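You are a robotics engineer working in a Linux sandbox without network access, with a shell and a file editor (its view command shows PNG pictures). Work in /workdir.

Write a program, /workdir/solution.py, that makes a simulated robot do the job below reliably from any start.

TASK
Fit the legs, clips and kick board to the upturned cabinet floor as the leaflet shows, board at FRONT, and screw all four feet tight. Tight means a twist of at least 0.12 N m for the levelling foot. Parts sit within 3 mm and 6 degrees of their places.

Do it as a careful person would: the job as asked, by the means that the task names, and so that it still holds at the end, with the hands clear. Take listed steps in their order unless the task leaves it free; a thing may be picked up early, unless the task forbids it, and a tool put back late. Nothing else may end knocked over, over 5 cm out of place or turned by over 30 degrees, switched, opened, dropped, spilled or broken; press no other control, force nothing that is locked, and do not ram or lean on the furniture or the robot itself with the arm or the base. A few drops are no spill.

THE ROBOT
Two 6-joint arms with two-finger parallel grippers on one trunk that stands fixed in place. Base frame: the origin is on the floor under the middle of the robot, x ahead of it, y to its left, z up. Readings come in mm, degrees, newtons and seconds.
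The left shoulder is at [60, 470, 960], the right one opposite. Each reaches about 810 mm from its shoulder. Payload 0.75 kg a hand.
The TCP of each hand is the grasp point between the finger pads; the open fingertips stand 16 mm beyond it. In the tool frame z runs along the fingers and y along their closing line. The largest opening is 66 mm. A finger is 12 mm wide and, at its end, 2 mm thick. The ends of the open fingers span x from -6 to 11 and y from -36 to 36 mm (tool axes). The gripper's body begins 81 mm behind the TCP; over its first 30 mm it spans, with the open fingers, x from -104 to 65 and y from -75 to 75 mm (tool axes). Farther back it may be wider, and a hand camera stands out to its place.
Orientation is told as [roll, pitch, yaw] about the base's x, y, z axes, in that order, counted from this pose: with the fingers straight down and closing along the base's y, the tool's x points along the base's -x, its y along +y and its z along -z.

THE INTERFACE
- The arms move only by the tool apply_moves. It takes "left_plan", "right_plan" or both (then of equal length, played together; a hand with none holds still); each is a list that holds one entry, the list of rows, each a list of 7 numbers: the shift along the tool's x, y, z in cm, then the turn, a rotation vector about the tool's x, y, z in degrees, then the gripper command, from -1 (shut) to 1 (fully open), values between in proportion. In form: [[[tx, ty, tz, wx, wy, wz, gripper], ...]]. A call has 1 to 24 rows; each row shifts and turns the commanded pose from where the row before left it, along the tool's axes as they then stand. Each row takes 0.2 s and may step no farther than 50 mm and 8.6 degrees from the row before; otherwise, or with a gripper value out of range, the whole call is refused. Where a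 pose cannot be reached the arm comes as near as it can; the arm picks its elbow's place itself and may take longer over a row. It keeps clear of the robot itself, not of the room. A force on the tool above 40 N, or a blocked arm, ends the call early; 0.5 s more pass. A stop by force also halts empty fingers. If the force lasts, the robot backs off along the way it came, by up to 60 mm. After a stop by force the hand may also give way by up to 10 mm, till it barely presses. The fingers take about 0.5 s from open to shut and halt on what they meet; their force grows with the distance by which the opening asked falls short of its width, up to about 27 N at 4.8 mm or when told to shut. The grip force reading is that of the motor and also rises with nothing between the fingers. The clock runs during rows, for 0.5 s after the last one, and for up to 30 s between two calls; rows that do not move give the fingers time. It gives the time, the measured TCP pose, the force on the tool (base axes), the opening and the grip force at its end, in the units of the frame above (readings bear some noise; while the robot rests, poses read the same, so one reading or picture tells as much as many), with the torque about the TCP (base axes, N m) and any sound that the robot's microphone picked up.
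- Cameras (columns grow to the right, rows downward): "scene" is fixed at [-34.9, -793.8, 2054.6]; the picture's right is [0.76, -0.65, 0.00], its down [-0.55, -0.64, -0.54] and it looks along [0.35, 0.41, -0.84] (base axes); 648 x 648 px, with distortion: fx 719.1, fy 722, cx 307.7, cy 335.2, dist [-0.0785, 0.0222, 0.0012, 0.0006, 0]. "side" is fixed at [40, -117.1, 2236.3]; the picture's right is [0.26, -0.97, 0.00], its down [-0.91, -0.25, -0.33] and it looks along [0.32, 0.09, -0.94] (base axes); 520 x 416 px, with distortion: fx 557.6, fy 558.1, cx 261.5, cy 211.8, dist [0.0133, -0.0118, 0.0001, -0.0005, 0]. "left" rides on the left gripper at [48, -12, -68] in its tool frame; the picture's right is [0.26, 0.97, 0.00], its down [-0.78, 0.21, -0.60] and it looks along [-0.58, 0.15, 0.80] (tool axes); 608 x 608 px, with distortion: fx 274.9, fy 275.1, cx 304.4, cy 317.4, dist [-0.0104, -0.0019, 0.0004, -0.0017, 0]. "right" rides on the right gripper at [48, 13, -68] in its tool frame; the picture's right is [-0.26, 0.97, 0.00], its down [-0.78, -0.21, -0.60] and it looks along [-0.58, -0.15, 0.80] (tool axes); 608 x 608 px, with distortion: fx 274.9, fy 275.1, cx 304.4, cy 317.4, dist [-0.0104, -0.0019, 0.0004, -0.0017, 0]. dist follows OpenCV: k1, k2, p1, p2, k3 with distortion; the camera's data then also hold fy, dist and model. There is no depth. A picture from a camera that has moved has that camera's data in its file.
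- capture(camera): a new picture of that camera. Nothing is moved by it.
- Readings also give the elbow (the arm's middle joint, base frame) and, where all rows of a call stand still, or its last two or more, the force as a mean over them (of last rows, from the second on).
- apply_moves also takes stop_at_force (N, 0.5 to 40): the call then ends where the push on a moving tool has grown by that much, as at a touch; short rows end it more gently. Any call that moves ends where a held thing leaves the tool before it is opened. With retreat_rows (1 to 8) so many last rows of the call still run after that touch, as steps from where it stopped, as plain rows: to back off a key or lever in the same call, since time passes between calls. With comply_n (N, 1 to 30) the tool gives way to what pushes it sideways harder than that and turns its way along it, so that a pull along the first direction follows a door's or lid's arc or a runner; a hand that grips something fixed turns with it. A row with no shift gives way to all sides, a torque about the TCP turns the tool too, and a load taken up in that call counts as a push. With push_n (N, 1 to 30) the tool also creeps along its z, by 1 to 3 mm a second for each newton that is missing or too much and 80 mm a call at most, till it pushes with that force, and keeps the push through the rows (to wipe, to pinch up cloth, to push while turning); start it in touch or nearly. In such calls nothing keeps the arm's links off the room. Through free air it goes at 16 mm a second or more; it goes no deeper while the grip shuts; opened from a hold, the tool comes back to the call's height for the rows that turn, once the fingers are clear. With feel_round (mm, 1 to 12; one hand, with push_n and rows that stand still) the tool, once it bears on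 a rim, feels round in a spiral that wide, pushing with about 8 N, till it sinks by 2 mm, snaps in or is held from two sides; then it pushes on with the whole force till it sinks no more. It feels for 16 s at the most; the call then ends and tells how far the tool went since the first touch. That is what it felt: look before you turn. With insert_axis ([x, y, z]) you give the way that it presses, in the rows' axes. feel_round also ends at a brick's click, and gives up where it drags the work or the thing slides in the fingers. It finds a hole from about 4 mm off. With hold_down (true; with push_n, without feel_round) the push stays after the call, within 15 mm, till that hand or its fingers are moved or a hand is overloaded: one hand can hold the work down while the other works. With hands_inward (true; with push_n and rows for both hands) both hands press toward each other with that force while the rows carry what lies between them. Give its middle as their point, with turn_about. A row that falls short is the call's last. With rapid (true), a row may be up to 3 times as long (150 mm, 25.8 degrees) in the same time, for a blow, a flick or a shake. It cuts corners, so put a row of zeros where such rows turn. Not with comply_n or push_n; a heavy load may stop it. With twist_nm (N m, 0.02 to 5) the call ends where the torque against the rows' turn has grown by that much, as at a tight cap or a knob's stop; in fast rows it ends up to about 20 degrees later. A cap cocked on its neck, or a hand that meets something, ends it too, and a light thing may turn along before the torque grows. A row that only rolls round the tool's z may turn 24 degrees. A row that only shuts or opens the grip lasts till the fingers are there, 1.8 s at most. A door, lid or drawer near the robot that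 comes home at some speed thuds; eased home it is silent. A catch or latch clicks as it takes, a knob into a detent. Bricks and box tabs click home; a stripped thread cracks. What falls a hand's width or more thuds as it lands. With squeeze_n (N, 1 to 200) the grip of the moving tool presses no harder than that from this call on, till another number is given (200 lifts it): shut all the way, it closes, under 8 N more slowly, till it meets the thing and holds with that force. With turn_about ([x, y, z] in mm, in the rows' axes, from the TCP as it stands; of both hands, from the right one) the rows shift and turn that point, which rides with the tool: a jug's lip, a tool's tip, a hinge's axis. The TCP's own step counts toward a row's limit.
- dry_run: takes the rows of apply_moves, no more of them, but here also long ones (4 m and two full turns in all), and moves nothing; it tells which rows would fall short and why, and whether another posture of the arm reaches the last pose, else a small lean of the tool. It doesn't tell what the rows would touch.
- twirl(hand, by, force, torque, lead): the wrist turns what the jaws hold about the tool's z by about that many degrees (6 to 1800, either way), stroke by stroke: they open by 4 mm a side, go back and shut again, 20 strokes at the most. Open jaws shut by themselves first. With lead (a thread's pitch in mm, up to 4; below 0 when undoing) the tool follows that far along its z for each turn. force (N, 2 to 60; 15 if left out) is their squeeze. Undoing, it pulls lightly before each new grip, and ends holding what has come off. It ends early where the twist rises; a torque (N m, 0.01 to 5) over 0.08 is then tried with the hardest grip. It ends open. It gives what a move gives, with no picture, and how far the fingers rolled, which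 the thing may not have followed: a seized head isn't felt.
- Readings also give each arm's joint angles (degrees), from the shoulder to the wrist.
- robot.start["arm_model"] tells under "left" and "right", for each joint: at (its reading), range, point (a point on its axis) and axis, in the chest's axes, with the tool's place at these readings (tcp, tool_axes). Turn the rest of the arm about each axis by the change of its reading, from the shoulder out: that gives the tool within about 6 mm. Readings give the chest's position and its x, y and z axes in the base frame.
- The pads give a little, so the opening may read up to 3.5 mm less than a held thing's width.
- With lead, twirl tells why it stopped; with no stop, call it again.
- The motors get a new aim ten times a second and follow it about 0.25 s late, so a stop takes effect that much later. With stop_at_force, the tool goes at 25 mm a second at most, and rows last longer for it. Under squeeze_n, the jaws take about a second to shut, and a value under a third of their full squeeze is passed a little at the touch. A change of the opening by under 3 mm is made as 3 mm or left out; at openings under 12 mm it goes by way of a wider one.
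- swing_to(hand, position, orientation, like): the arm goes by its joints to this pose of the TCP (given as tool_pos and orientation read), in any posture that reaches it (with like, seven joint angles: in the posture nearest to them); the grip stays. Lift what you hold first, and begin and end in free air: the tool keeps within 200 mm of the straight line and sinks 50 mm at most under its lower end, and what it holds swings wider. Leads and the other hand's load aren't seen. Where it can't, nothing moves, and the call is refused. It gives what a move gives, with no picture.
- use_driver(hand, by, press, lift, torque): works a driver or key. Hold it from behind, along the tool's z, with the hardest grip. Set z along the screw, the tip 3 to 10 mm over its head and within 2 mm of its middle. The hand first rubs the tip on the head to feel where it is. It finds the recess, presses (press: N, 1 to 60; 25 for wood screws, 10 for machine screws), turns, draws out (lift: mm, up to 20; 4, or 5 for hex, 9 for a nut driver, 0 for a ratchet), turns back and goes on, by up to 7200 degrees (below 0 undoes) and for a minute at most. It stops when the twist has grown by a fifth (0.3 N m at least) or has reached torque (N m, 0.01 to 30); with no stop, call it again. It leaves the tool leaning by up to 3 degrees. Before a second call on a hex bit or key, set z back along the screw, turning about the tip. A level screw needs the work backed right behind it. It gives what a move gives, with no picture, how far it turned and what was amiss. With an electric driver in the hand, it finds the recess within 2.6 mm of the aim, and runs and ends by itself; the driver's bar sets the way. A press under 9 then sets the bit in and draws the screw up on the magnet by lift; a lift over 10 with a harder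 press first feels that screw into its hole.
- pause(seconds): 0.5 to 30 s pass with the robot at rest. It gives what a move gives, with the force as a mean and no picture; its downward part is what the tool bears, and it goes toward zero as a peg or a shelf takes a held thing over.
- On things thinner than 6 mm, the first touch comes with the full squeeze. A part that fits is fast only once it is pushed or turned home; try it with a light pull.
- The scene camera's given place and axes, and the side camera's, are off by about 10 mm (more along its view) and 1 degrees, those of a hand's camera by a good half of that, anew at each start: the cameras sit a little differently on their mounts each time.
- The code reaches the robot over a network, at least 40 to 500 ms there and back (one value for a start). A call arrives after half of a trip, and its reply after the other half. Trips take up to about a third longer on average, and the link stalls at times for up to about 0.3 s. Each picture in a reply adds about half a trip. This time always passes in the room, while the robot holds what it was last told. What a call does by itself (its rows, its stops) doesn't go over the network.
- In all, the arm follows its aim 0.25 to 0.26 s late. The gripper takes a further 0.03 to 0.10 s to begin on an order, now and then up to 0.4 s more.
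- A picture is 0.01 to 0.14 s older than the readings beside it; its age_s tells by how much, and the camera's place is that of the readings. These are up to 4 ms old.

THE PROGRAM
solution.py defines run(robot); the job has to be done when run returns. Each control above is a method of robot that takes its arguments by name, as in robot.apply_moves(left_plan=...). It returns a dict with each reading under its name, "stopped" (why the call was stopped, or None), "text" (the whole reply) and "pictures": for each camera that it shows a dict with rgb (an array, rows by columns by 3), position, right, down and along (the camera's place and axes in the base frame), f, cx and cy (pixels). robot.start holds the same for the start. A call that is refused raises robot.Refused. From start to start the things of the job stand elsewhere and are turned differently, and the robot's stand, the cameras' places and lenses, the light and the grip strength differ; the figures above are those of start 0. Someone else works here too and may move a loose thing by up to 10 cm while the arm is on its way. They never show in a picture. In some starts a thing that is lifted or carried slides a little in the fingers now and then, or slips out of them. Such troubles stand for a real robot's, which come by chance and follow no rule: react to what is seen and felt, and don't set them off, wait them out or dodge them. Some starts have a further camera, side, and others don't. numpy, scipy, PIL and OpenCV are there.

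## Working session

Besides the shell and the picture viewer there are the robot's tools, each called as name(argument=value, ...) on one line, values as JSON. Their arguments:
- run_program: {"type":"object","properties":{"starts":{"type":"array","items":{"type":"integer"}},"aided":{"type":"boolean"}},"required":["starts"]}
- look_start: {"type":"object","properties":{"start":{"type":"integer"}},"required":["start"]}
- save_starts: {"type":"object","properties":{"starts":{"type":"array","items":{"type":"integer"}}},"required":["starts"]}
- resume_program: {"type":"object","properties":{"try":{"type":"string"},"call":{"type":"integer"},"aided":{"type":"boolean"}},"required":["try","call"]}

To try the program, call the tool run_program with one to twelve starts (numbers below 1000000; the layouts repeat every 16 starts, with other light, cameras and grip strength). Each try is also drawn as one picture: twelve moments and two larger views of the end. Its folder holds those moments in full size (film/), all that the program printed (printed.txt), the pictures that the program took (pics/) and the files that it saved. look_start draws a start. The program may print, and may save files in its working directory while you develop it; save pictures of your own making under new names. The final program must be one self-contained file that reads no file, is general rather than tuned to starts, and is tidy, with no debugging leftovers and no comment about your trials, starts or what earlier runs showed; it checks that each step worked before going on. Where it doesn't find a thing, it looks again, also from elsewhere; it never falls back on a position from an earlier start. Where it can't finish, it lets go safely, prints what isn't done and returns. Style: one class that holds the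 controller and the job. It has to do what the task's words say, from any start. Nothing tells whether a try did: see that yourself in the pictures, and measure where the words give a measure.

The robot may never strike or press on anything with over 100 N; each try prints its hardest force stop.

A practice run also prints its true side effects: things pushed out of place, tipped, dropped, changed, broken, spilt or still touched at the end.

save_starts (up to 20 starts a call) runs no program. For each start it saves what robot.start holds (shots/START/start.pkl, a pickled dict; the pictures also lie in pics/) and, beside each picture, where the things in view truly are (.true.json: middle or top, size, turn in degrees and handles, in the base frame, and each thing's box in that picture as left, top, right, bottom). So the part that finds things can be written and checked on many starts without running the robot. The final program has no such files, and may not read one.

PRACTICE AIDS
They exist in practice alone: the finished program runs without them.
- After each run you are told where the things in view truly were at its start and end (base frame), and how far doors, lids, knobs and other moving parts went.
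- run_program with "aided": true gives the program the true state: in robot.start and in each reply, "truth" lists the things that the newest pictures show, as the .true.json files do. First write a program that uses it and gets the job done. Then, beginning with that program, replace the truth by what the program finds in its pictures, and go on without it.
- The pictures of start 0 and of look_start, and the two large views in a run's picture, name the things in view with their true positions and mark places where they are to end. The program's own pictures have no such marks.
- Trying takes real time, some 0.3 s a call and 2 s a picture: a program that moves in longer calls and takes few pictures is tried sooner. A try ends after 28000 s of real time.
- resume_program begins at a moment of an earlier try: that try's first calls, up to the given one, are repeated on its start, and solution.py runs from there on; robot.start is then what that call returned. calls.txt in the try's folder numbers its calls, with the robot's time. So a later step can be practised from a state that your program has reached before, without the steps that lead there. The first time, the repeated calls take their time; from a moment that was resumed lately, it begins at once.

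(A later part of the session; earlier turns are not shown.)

```bash
cd /workdir && ls && wc -l src/*
```

```text
__pycache__
an1.py
an2.py
ba2.pkl
build.sh
cams007.pkl
dev
ed.py
fits.py
geo.pkl
mont.py
mv.py
offs.sh
par.sh
pics
resume.txt
runs
seg.sh
shots
solution.py
src
src_bak1
src_bak_015
start0
summ.py
tr.py
v
why.sh
  153 src/10_geometry.py
  251 src/20_shapes.py
  209 src/30_pictures.py
   87 src/32_seeds.py
   23 src/35_routes.py
  194 src/40_state.py
  164 src/50_motion.py
  223 src/60_seeing.py
  159 src/70_planning.py
  367 src/80_handling.py
 1830 total
```

```bash
cd /workdir && cat src/10_geometry* src/20_shapes* src/40_state*
```

```text
"""Fits legs, clips, kick board and levelling feet to an upturned cabinet floor.

The hand cameras match outlines of the parts to their pictures. One Kalman filter holds the
poses of all parts together with the errors of both arms, so every move is aimed by what was
last seen. Lengths are in mm and angles in degrees; a pose is a 4 x 4 matrix.
"""
from types import SimpleNamespace as Record

import cv2
import numpy as np
from scipy.spatial.transform import Rotation


# ---------------------------------------------------------------- poses

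def pose(position=(0, 0, 0), axes=None):
    T = np.eye(4)
    T[:3, 3] = position
    if axes is not None:
        T[:3, :3] = axes
    return T


def inv(T):
    return pose(-T[:3, :3].T @ T[:3, 3], T[:3, :3].T)


def apply(T, points):
    return np.asarray(points, float) @ T[:3, :3].T + T[:3, 3]


def twist(v):
    """The pose for a shift and a rotation vector."""
    return pose(v[:3], Rotation.from_rotvec(v[3:], degrees=True).as_matrix())


def untwist(T):
    return np.r_[T[:3, 3], Rotation.from_matrix(T[:3, :3]).as_rotvec(degrees=True)]


def adjoint(T):
    """Carries a small twist from the frame with pose T over to the frame that T is given in."""
    R = T[:3, :3]
    return np.block([[R, np.radians(np.cross(T[:3, 3], R.T).T)], [0 * R, R]])


def unit(v):
    return v / (np.linalg.norm(v, axis=-1, keepdims=True) + 1e-12)


def rot_y(angle):
    c, s = np.cos(np.radians(angle)), np.sin(np.radians(angle))
    return np.array([[c, 0, s], [0, 1, 0], [-s, 0, c]])


def rot_z(angle):
    c, s = np.cos(np.radians(angle)), np.sin(np.radians(angle))
    return np.array([[c, -s, 0], [s, c, 0], [0, 0, 1]])


def upright(position, yaw=0.0):
    return pose(position, rot_z(yaw))


def raised(T, height):
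    return pose((0, 0, height)) @ T


def yaw_of(T):
    return np.degrees(np.arctan2(T[1, 0] - T[0, 1], T[0, 0] + T[1, 1]))


def lean_of(T):
    return np.degrees(np.arccos(np.clip(T[2, 2], -1, 1)))


def wrapped(angle, period=360.0):
    return (angle + period / 2) % period - period / 2


def between(A, B, share):
    step = untwist(inv(A) @ B)
    return A @ twist(step * share)


def facing(position, target):
    """A pose whose z points at the target."""
    z = unit(target - position)
    x = unit(np.cross((0.01, 1, 0), z))
    return pose(position, np.c_[x, np.cross(z, x), z])


FINGERS_DOWN = np.diag([-1.0, 1.0, -1.0])


def hand_pose(position, heading, tilt):
    """Fingers that point down, tilted forward toward the heading, and close on a level line."""
    return pose(position, rot_z(heading) @ rot_y(-tilt) @ FINGERS_DOWN)


# ---------------------------------------------------------------- arm kinematics
# Joints: base, shoulder, elbow, forearm roll, wrist pitch, wrist roll.

UPPER_ARM, ELBOW_OFFSET, FOREARM, HAND = 305.85, 11.227, 300.0, 199.7
REACH = 597.0
JOINT_LOW = np.array([-120, -60, 0, -125, 6, -168])
JOINT_HIGH = np.array([120, 69.5, 165, 125, 120, 168])

# The joints are soft: degrees by which they sag and stick (in part for each metre of lever on
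# which the hand's weight acts), and the N m that a degree of lead gives.
SAG = np.array([0, -2.9, -0.7, 0, -2.0, 0])
FRICTION = np.array([0.1, 0.35, 0.25, 0.14, 0.14, 0.14])
FRICTION_BY_LOAD = np.array([0, 1.85, 0, 0, 0, 0])
STIFFNESS = np.array([2.7, 2.7, 2.7, 1.0, 1.0, 1.0])


def links(shoulder, q):
    """The tool's pose, and a point and the axis of each joint."""
    upper = rot_z(q[0]) @ rot_y(q[1])
    fore = upper @ rot_y(q[2])
    rolled = fore @ rot_z(q[3])
    tool = rolled @ rot_y(q[4]) @ rot_z(q[5])
    elbow = shoulder + UPPER_ARM * (upper @ rot_y(ELBOW_OFFSET))[:, 2]
    wrist = elbow + FOREARM * fore[:, 2]
    points = np.array([shoulder, shoulder, elbow, wrist, wrist, wrist])
    axes = np.array([(0, 0, 1), upper[:, 1], upper[:, 1], fore[:, 2], rolled[:, 1], tool[:, 2]])
    return pose(wrist + HAND * tool[:, 2], tool), points, axes


def forward(shoulder, q):
    return links(shoulder, q)[0]


def inverse(shoulder, T, limit=605.0):
    """Joint angles for tool poses; beyond the limit the wrist is drawn toward the shoulder."""
    x, y, z = (T[..., :3, 3] - HAND * T[..., :3, 2] - shoulder).T
    span = np.clip(np.sqrt(x * x + y * y + z * z), 50, limit)
    bend = np.arccos((span ** 2 - UPPER_ARM ** 2 - FOREARM ** 2) / (2 * UPPER_ARM * FOREARM))
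    lean = (np.arctan2(np.hypot(x, y), z)
            - np.arctan2(FOREARM * np.sin(bend), UPPER_ARM + FOREARM * np.cos(bend)))
    base, offset = np.arctan2(y, x), np.radians(ELBOW_OFFSET)
    M = Rotation.from_euler('zy', -np.transpose([base, lean + bend])).as_matrix() @ T[..., :3, :3]
    return np.degrees([base, lean - offset, bend + offset, np.arctan2(M[..., 1, 2], M[..., 0, 2]),
                       np.arccos(M[..., 2, 2].clip(-1, 1)), np.arctan2(M[..., 2, 1], -M[..., 2, 0])]).T


def levers(shoulder, q, behind=0.0):
    """Torque on each joint (N m) of 1 N that pulls down at a point behind the TCP."""
    T, points, axes = links(shoulder, q)
    at = T[:3, 3] - behind * T[:3, 2]
    return (np.cross(at - points, (0, 0, -1)) * axes).sum(1) / 1000


# ---------------------------------------------------------------- shapes of the parts

# Each material has a colour for its sides and one for its top, which catches more light.
COLOURS = dict(black=((35, 35, 37), (45, 45, 47)), rim=((35, 35, 37), (85, 85, 87)),
               panel=((90, 70, 42), (175, 140, 95)), table=((130, 155, 130), (130, 155, 130)),
               oak=((130, 88, 48), (130, 88, 48)), grey=((60, 62, 62), (125, 125, 130)),
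               red=((90, 30, 25), (185, 70, 65)), steel=((70, 68, 62), (210, 210, 215)),
               blue=((50, 90, 170), (50, 90, 170)), other=((140, 140, 130), (140, 140, 130)),
               vague=((1, 1, 1), (1, 1, 1)))
MATERIALS = list(COLOURS)
VAGUE = MATERIALS.index('vague')
GLARE = dict(black=(0, 0, 0.42), rim=(0, 0, 0.42), red=(0, 0, 0.42), oak=(0.3, 0.2, 0.12))
FACES = np.log(np.reshape(list(COLOURS.values()), (-1, 3)))


def contrast(a, b):
    """Weights of red, green and blue that answer to a step from face a to face b."""
    step = FACES[b] - FACES[a]
    light, hue = step.mean(), step - step.mean()
    weights = np.zeros(3)
    if abs(light) > 0.55:
        weights += np.sign(light) / 5
    if np.linalg.norm(hue) > 0.12 and a // 2 != b // 2:
        weights += unit(hue) * (1.0 if weights.any() else 1.5)
    return weights


CONTRAST = np.array([[contrast(a, b) for b in range(len(FACES))] for a in range(len(FACES))])


def box(material, x0, x1, y0, y1, z0, z1):
    return Record(form='box', material=MATERIALS.index(material), lit=z1,
                  low=np.array([x0, y0, z0], float), high=np.array([x1, y1, z1], float))


def cylinder(material, x, y, radius, z0, z1, bore=0.0, shaded=False):
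    return Record(form='cylinder', material=MATERIALS.index(material), lit=z1 + shaded,
                  centre=np.array([x, y], float), radius=radius, z0=z0, z1=z1, bore=bore)


def decal(material, corners, z):
    return Record(form='decal', material=MATERIALS.index(material),
                  corners=np.array(corners, float), z=z, lit=z)


# The panel's x points away from FRONT and its y to the left; z counts from the table.
TABLE_Z = 750.0
PANEL_TOP, SOCKET_FLOOR, SOCKET_TOP, CLIP_SEAT = 18.0, 22.0, 38.0, 42.0
SOCKETS = {('front', 'left'): (-58.0, 105.0), ('front', 'right'): (-58.0, -105.0),
           ('rear', 'left'): (88.0, 105.0), ('rear', 'right'): (88.0, -105.0)}
FOOT_HEIGHT, BOARD_HEIGHT, REST_HEIGHT = 36.0, 92.0, 8.0
FOOT_START, FOOT_END, PITCH = 92.0, 82.5, 3.0
EYE, PIN = 36.0, 17.75

SHAPES = {
    'table': [box('table', -2000, 2000, -2000, 2000, -40, 0)],
    'panel': [box('panel', -130, 130, -145, 145, 0, PANEL_TOP),
              decal('blue', [(-100, 0), (-78.3, -19.7), (-78.3, 19.7)], PANEL_TOP + 0.1)]
    + [solid for x, y in SOCKETS.values() for solid in (
        cylinder('black', x, y, 30.8, PANEL_TOP, 21.6),
        box('rim', x - 18, x + 18, y - 18, y + 18, 21.6, SOCKET_TOP),
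        decal('vague', np.add((x, y), [(-14, -14), (14, -14), (14, 14), (-14, 14)]), SOCKET_TOP + 0.1))],
    'leg': [box('black', -11.8, 11.8, -11.8, 11.8, 0.6, 16), cylinder('black', 0, 0, 21.9, 16, 20),
            cylinder('black', 0, 0, 15.85, 20, 59.7), cylinder('black', 0, 0, 12.75, 59.7, 85.6)],
    'clip': [cylinder('red', 0, 0, 20.2, 0, 14, 16.8), cylinder('red', -EYE, 0, 7.6, 0, 14, 3.8),
             box('red', -29.5, -18, -6, 6, 0, 14)],
    'foot': [cylinder('grey', 0, 0, 18.7, 0, 28), cylinder('grey', 0, 0, 25.85, 28, 34.5, shaded=True),
             cylinder('grey', 0, 0, 24.1, 34.5, FOOT_HEIGHT)],
    'board': [box('oak', -7.75, 7.75, -145, 145, 0, BOARD_HEIGHT)]
    + [solid for y in (-105, 105) for solid in (
        box('steel', 7.75, 9.25, y - 11.3, y + 11.3, 45.6, 64.2),
        box('steel', 7.75, 21.45, y - 8, y + 8, 38.7, 46.4),
        cylinder('steel', PIN, y, 2.7, 28.3, 38.7))],
    'rest': [box('panel', -32, 32, -75, 75, 0, REST_HEIGHT)]
    + [box('panel', x - 4.15, x + 4.15, y - 13, y + 13, REST_HEIGHT, 25.4)
       for x in (-13.55, 13.55) for y in (-58, 58)],
    'leaflet': [box('other', 0, 100, -165, 270, 0, 300)],
}
LEAFLET = pose((147, 0, 0), rot_y(20))


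def hit(solid, origin, rays):
    """How far along each ray it meets the solid."""
    with np.errstate(divide='ignore', invalid='ignore'):
        if solid.form == 'decal':
            t = (solid.z - origin[2]) / rays[:, 2]
            p = origin[:2] + t[:, None] * rays[:, :2]
            inside = t > 0
            for a, b in zip(solid.corners, np.roll(solid.corners, -1, 0)):
                inside &= (b[0] - a[0]) * (p[:, 1] - a[1]) > (b[1] - a[1]) * (p[:, 0] - a[0])
            return np.where(inside, t, np.inf)
        if solid.form == 'box':
            a, b = (solid.low - origin) / rays, (solid.high - origin) / rays
            enter, leave = np.minimum(a, b).max(1), np.maximum(a, b).min(1)
        else:
            offset = origin[:2] - solid.centre
            square, middle = (rays[:, :2] ** 2).sum(1), -rays[:, :2] @ offset

            def crossings(radius):
                half = np.sqrt(middle ** 2 - square * (offset @ offset - radius ** 2))
                return (middle - half) / square, (middle + half) / square

            a, b = (solid.z0 - origin[2]) / rays[:, 2], (solid.z1 - origin[2]) / rays[:, 2]
            near, far = crossings(solid.radius)
            enter, leave = np.maximum(near, np.minimum(a, b)), np.minimum(far, np.maximum(a, b))
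            if solid.bore:
                near, far = crossings(solid.bore)
                enter = np.where((near < enter) & (enter < far), far, enter)
        return np.where((enter < leave) & (enter > 0), enter, np.inf)


def edges(solid, eye):
    """Points along the solid's edges and outline, about evenly as the eye sees them, with their directions."""
    lines, points, directions = [], [], []
    if solid.form == 'box':
        for k in range(3):
            for first in (solid.low, solid.high):
                for second in (solid.low, solid.high):
                    a = solid.low.copy()
                    a[(k + 1) % 3], a[(k + 2) % 3] = first[(k + 1) % 3], second[(k + 2) % 3]
                    lines.append((a, a + np.eye(3)[k] * (solid.high - solid.low)))
    elif solid.form == 'decal':
        corners = np.c_[solid.corners, np.full(len(solid.corners), solid.z)]
        lines = list(zip(corners, np.roll(corners, -1, 0)))
    else:
        to_eye = eye[:2] - solid.centre
        bearing = np.arctan2(to_eye[1], to_eye[0])
        for radius in filter(None, (solid.radius, solid.bore)):
            a = bearing + np.linspace(0, 2 * np.pi, int(10 + 2 * radius), endpoint=False)
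            for z in (solid.z0, solid.z1):
                points.append(np.c_[solid.centre + radius * np.c_[np.cos(a), np.sin(a)], z + 0 * a])
                directions.append(np.c_[-np.sin(a), np.cos(a), 0 * a])
        half = np.arccos(min(1.0, solid.radius / (np.linalg.norm(to_eye) + 1e-9)))
        for a in (bearing + half, bearing - half):
            x, y = solid.centre + solid.radius * np.array([np.cos(a), np.sin(a)])
            lines.append((np.array([x, y, solid.z0]), np.array([x, y, solid.z1])))
    for a, b in lines:
        length = np.linalg.norm(b - a)
        n, way = int(np.clip(length / 2, 1, 24 + length / 7)), (b - a) / length
        nearest = (eye - a) @ way
        aside = np.linalg.norm(a + nearest * way - eye) + 40
        angles = np.linspace(*np.arctan2((-nearest, length - nearest), aside), 2 * n + 1)[1::2]
        points.append(a + way * (nearest + aside * np.tan(angles))[:, None])
        directions.append(np.tile(way, (n, 1)))
    return np.vstack(points), np.vstack(directions)


def distance(solid, points):
    """Signed distance of points from a box or a cylinder."""
    if solid.form == 'box':
        out = np.maximum(solid.low - points, points - solid.high)
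    else:
        out = np.c_[np.linalg.norm(points[:, :2] - solid.centre, axis=1) - solid.radius,
                    np.maximum(solid.z0 - points[:, 2], points[:, 2] - solid.z1)]
    return np.linalg.norm(np.maximum(out, 0), axis=1) + np.minimum(out.max(1), 0)


HULLS = {kind: np.vstack([edges(s, np.array([999.0, 0, 0]))[0][::5] for s in shape])
         for kind, shape in SHAPES.items()}
BOUNDS = {kind: box('other', *np.c_[hull.min(0), hull.max(0)].ravel()) for kind, hull in HULLS.items()}


def gaps(kind, T, points, far=40.0):
    """How far points are from a thing at pose T; farther ones count as that far."""
    local, out = apply(inv(T), points), np.full(len(points), far)
    near = ((local > BOUNDS[kind].low - far) & (local < BOUNDS[kind].high + far)).all(1)
    if near.any():
        out[near] = np.min([distance(s, local[near]) for s in SHAPES[kind] if s.form != 'decal'], 0)
    return np.minimum(out, far)


# A finger seen from its tip: the corners there, and how its far inner edge and its near outer
# edge run back toward the palm (for the finger at +y, less half the opening).
TIP_FAR, TIP_NEAR = np.array([-0.5, 0, 16]), np.array([9.2, 2.1, 16])
EDGE_FAR, EDGE_NEAR = np.array([-0.359, 0.098, -1]), np.array([0.203, 0.426, -1])
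FULL_OPENING = 66.0


def finger_edges(opening):
    """Points on the outline of both fingers, their directions and the way into the finger."""
    runs = ((TIP_FAR, EDGE_FAR, 45, 30, (3, 1, -2)), (TIP_NEAR, EDGE_NEAR, 28, 30, (-3, 0, -1)),
            (TIP_FAR, np.array([1.0, 0, 0]), 8.2, 8, (0, 0.3, -3)))
    rows = [np.array([start + (0, opening / 2, 0) + t * way, unit(way), inward]) * (1, side, 1)
            for side in (1, -1) for start, way, length, n, inward in runs
            for t in np.linspace(1.5, length, n)]
    return np.transpose(rows, (1, 0, 2))


def block(xs, ys, zs):
    return np.array(np.meshgrid(xs, ys, zs), float).reshape(3, -1).T


# The rest of the hand: the fingers' rail, a housing on one side, the camera on the other, the wrist.
BODY = np.vstack([block((-31, 0, 33), np.linspace(-76, 76, 11), (-73, -98)),
                  block((-104, -80, -56), (-25, 0, 25), (-95, -135)),
                  block((42, 56, 70), (-26, -9, 9, 26), (-62, -78, -95)),
                  block((-36, 0, 36), (-36, -12, 12, 36), (-115, -140, -165, -190, -215, -240))])


def hand_points(opening):
    """Points on the hand's surface, but for the very tips of the fingers, in the tool's frame."""
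    z = np.array([10, 3, -6, -16, -26, -36, -46, -56, -68])
    far, near, thick = (np.interp(-z, (-16, 46, 56, 68), values) for values in (
        (-1, -27, -26, -23), (10, 31, 29, 23), (3, 31, 31, 31)))
    return np.vstack([BODY] + [np.c_[x, side * (opening / 2 + y), z] for side in (1, -1)
                               for x in (far, (far + near) / 2, near) for y in (0 * z, thick / 2, thick)])


def grips(holds, turns, tilts):
    """Tool poses on a part, by their turn; a hold is a point of the part, one of the pads, a cost,
    and the least tilt at which the camera sees the end of the part that is to go in."""
    return Record(poses=np.array([[hand_pose(point, turn, tilt) @ pose(-np.array(pad))
                                   for point, pad, _, _ in holds for tilt in tilts] for turn in turns]),
                  extra=np.array([cost for _, _, cost, _ in holds for _ in tilts]),
                  blind=np.array([tilt < least for _, _, _, least in holds for tilt in tilts]))


# Of each part: its weight (N), the least and greatest width that the grip reads, the opening with which the
# fingers go round it, the tilt of the hand that suits it, how high above its grip the hand looks
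# at it, the turn after which it looks the same, the turns in which it may be set aside, the
# heights above its seat at which it may catch on the way in, the push that seats it, how far
# above the seat it may be let go, and its grips.
ALL_ROUND = range(0, 360, 10)
PARTS = {
    'leg': Record(weight=0.4, widths=(21, 34), opening=50, tilt=40, hover=70, period=90, yaws=(0, 30, 60),
                  catches=[(16, 0)], wiggle=7, push=6, slack=3, limits=(3, 3, 6), grips=grips(
        [((0, 0, 47), (3, 0, 0), 0, 35), ((0, 0, 76), (4, 0, 6), 4, 45)], ALL_ROUND, range(20, 61, 5))),
    'clip': Record(weight=0.1, widths=(35, 43), opening=58, tilt=15, hover=40, period=360, yaws=(-60, -30, 0, 30, 60),
                   catches=[(66, 0), (40, 0)], wiggle=0, push=3, slack=3, limits=(2.8, 2.5, 4.5), grips=grips(
        [((0, 0, 10), (4.5, 0, 10), 0, 0)], np.add.outer((0, 180), range(-50, 51, 10)).ravel(), range(0, 46, 5))),
    'board': Record(weight=2.0, widths=(12, 19), opening=44, tilt=10, hover=50, period=360, yaws=range(-105, 16, 15),
                    catches=[(38, 4), (10, 0)], wiggle=0.6, push=4, slack=3, limits=(2.3, 2.5, 4), grips=grips(
        [((0, 0, 78), (3, 0, 0), 0, -90)], (90, 270), range(-10, 41, 5))),
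    'foot': Record(weight=0.4, widths=(45, 54), opening=66, tilt=20, hover=40, period=10, yaws=(0,),
                   catches=[(16, 0)], wiggle=0, push=1, slack=10, limits=(4, 6, 9), grips=grips(
        [((0, 0, 31), (3.5, 0, 5), 0, 0), ((0, 0, 32), (4.5, 0, 11), 1.5, 0)], ALL_ROUND, range(0, 61, 5))),
}


def seat(kind, socket):
    """A part's pose on the panel when it has been put in its place."""
    if kind == 'board':
        return pose((SOCKETS['front', 'left'][0] - EYE - PIN, 0, PANEL_TOP))
    return pose((*SOCKETS[socket], dict(leg=SOCKET_FLOOR, clip=CLIP_SEAT, foot=FOOT_START)[kind]))


CORNERS = [('rear', 'left'), ('rear', 'right'), ('front', 'left'), ('front', 'right')]
ORDER = ([('leg', corner) for corner in CORNERS] + [('clip', corner) for corner in CORNERS[:1:-1]]
         + [('board', ('front',))] + [('foot', corner) for corner in CORNERS])


# ---------------------------------------------------------------- the controller and the job

class Setback(Exception):
    """A step that didn't work out."""


# Spread of an arm's errors: shift of its base, offsets of its joints, their flex under gravity,
# a fixed twist of the tool, and a twist that changes from place to place.
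LOCAL_SPREAD = np.array([1.0, 1.0, 1.0, 0.25, 0.25, 0.25])
ARM_SPREAD = np.r_[3, 3, 3, 1, 1.2, 1.5, 2, 2, 2, 0.7, 0.7, 1.5, 2, 2, 2, 1, 1, 1, LOCAL_SPREAD]

# How far one picture is trusted: the weight of an edge point, the least error that it leaves in
# a thing's pose, the fewest points that count and the least share of them that must fit.
EDGE_WEIGHT = 1.0
SHAPE_SPREAD = np.array([0.15, 0.15, 0.25, 0.15, 0.15, 0.15])
FEW_POINTS, POOR_FIT, GOOD_FIT = 20, 0.35, 0.68

# How many things of each kind there are, in the order in which they are looked for.
COUNTS = dict(panel=1, board=1, leg=4, foot=4, clip=2)

# By how much a thing may have moved: unnoticed between two looks, when pushed, and when it slid
# in the fingers (along the tool's axes).
AT_REST, PUSHED = (0.1, 0.1, 0, 0, 0, 0.05), (7, 7, 0, 0, 0, 4)
HELD, SLID = (0.1, 0.02, 0.1, 0.05, 0.2, 0.05), (4, 0.2, 4, 0.5, 8, 0.5)

# How closely each part keeps to its place once it is in.
SEATED = dict(leg=(0.3, 0.3, 0.1, 0.3, 0.3, 1), clip=(0.6, 0.6, 0.1, 0.3, 0.3, 20),
              board=(3, 5, 0.1, 0.5, 0.1, 3), foot=(0.5, 0.5, 3, 0.5, 0.5, 1000))

# By how much a clip or the board may have moved while other parts were put in.
DISTURBED = dict(clip=(0.5, 0.5, 0.3, 0.5, 0.5, 5), board=(1.5, 1.5, 0.5, 0.3, 0.5, 0.5))

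# Poses from which the left hand, and mirrored the right one, views the table: place, heading, tilt.
SURVEY = [((400, 170, 1020), -30, -5), ((470, 330, 990), -15, 5), ((520, 220, 970), -10, 25),
          ((420, 80, 980), 0, 20)]
SEARCH = SURVEY + [((x, y, 990), -10, 0) for y in (100, 230, 360, 490) for x in (380, 490, 570) if x - y < 450]

# Where a part is tried when it doesn't go in as seen: shifts (mm) and turns (degrees).
RETRIES = [(0, 0, 0), (0, 0, 0), (0, 0, 1), (0, 0, -1), (1, 0, 0), (-1, 0, 0), (0, 1, 0), (0, -1, 0)]

# The squeezes (N) that run a foot down and that tighten it, at which the pads slip before the
# panel turns, and the twist (N m) that tells that it is tight.
RUNNING, TIGHTENING, TIGHT = 8, 11, 0.2


class Fitter:
    def __init__(self, robot):
        self.robot, self.reading = robot, robot.start
        self.covariance = np.zeros((0, 0))
        self.things, self.bare = [], np.zeros(GRID.shape[:2], np.uint8)
        self.lost_at = self.sought_at = np.array([500.0, 0.0])
        self.arms = [self.new_arm(side) for side in ('left', 'right')]
        self.steps = [Record(kind=kind, name=' '.join(socket + (kind,)), place=seat(kind, socket), thing=None,
                             done=False, failures=0) for kind, socket in ORDER]

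    # ------------------------------------------------------------ what is known

    def new_slots(self, spread):
        start = len(self.covariance)
        self.covariance = np.pad(self.covariance, (0, len(spread)))
        self.covariance[start:, start:] = np.diag(np.square(spread))
        return slice(start, start + len(spread))

    def new_arm(self, side):
        start = self.robot.start
        shoulder = np.add(start['chest position'], start['arm_model'][side]['point'][1])
        mount = inv(self.read_pose(side)) @ read_picture(start['pictures'][side]).told
        return Record(kind='arm', side=side, shoulder=shoulder, slots=self.new_slots(ARM_SPREAD),
                      errors=np.zeros(len(ARM_SPREAD)), q=inverse(shoulder, self.read_pose(side)),
                      told_mount=mount, mount=mount, command=None, opening=FULL_OPENING, held=None,
                      trim=np.zeros(6), outward=np.sign(shoulder[1]), parked=False)

    def new_thing(self, kind, T, spread, parent=None):
        """A thing at pose T on its parent: the room (None), the panel or an arm."""
        thing = Record(kind=kind, slots=self.new_slots(spread), parent=parent, local=T, fitted=False,
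                       share=0.0, points=0, trust=0.0, doubt=0, votes=np.zeros(len(SPINS.get(kind, ()))))
        self.things.append(thing)
        return thing

    def forget(self, thing):
        self.lost_at = self.pose_of(thing)[:2, 3]
        self.things = [other for other in self.things if other is not thing]

    def snapshot(self):
        return (self.covariance.copy(), list(self.things),
                [(body, dict(vars(body))) for body in self.arms + self.things])

    def restore(self, snapshot):
        self.covariance, self.things = snapshot[0].copy(), list(snapshot[1])
        for body, fields in snapshot[2]:
            vars(body).update(fields)

    def knows(self, thing):
        return any(thing is other for other in self.things)

    def all_of(self, kind):
        return [thing for thing in self.things if thing.kind == kind]

    @property
    def panel(self):
        return self.all_of('panel')[0]

    def read_pose(self, side):
        axes = Rotation.from_euler('xyz', self.reading[side + '_orientation'], degrees=True)
        return pose(self.reading[side + '_tool_pos'], axes.as_matrix() @ FINGERS_DOWN)

    def true_tool(self, arm, q, errors=None):
        e = arm.errors if errors is None else errors
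        q = q + e[3:9]
        q[[1, 2, 4]] += e[9:12] * levers(arm.shoulder, q, 120)[[1, 2, 4]] / (0.5, 0.3, 0.08)
        return forward(arm.shoulder + e[:3], q) @ twist(e[12:18] + e[18:])

    def joints_for(self, arm, T):
        """The joint readings at which the tool truly has this pose."""
        q = inverse(arm.shoulder, T, REACH + 5)
        for _ in range(3):
            q = inverse(arm.shoulder, T @ inv(self.true_tool(arm, q)) @ forward(arm.shoulder, q), REACH + 5)
        return q

    def pose_of(self, body):
        if body.kind == 'arm':
            return self.true_tool(body, body.q)
        return body.local if body.parent is None else self.pose_of(body.parent) @ body.local

    def errors_of(self, body):
        """The twist of a body in its own frame for each unit of the filter's state."""
        E = np.zeros((6, len(self.covariance)))
        if body.kind == 'arm':
            back = inv(self.pose_of(body))
            E[:, body.slots] = np.transpose([
                untwist(back @ self.true_tool(body, body.q, body.errors + step)) / 0.01
                for step in 0.01 * np.eye(len(body.errors))])
        else:
            E[:, body.slots] = np.eye(6)
            if body.parent is not None:
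                E += adjoint(inv(body.local)) @ self.errors_of(body.parent)
        return E

    def errors_between(self, thing, other):
        """The same for a thing as it is seen from another body, or from the room."""
        if other is None:
            return self.errors_of(thing)
        return (self.errors_of(thing)
                - adjoint(inv(self.pose_of(thing)) @ self.pose_of(other)) @ self.errors_of(other))

    def nudge(self, change):
        for arm in self.arms:
            arm.errors = arm.errors + change[arm.slots]
        for thing in self.things:
            thing.local = thing.local @ twist(change[thing.slots])

    def loosen(self, thing, spread, axes=None):
        """The thing may have moved by about this much, along its own axes or the given ones."""
        turn = np.eye(6) if axes is None else adjoint(inv(self.pose_of(thing)) @ axes)
        self.covariance[thing.slots, thing.slots] += turn @ np.diag(np.square(spread)) @ turn.T

    def reparent(self, thing, parent):
        change = np.eye(len(self.covariance))
        change[thing.slots] = self.errors_between(thing, parent)
        T = self.pose_of(thing)
        thing.parent, thing.local = parent, T if parent is None else inv(self.pose_of(parent)) @ T
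        self.covariance = change @ self.covariance @ change.T

    def turn(self, thing, angle):
        """Takes the thing to be turned about its own axis by about this angle."""
        change, turn = np.eye(len(self.covariance)), upright((0, 0, 0), angle)
        change[thing.slots, thing.slots] = adjoint(inv(turn))
        thing.local, self.covariance = thing.local @ turn, change @ self.covariance @ change.T
        thing.votes = np.roll(thing.votes, -round(angle / SPINS[thing.kind][1]))
        if thing.kind != 'board':
            self.loosen(thing, (0.3, 0.3, 0, 0, 0, 4))

    def constrain(self, thing, misses, spread):
        """Takes in that these functions of the thing's pose on its parent are about zero."""
        now = np.array(misses(thing.local))
        H = np.zeros((len(now), len(self.covariance)))
        H[:, thing.slots] = np.transpose([(misses(thing.local @ twist(step)) - now) / 0.01
                                          for step in 0.01 * np.eye(6)])
        P = self.covariance
        gain = P @ H.T @ np.linalg.inv(H @ P @ H.T + np.diag(np.square(spread)))
        self.covariance = P - gain @ H @ P
        self.nudge(-gain @ now)

    def moved_to(self, arm, read):
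        """Takes in a new reading; the farther the arm went, the less of its local error stays."""
        step = untwist(inv(forward(arm.shoulder, arm.q)) @ read)
        kept = np.exp(-np.linalg.norm(step[:3]) / 150 - np.linalg.norm(step[3:]) / 30 - 0.01)
        local = slice(arm.slots.stop - 6, arm.slots.stop)
        arm.q = inverse(arm.shoulder, read)
        arm.errors[-6:] *= kept
        self.covariance[local] *= kept
        self.covariance[:, local] *= kept
        self.covariance[local, local] += (1 - kept ** 2) * np.diag(LOCAL_SPREAD ** 2)
```

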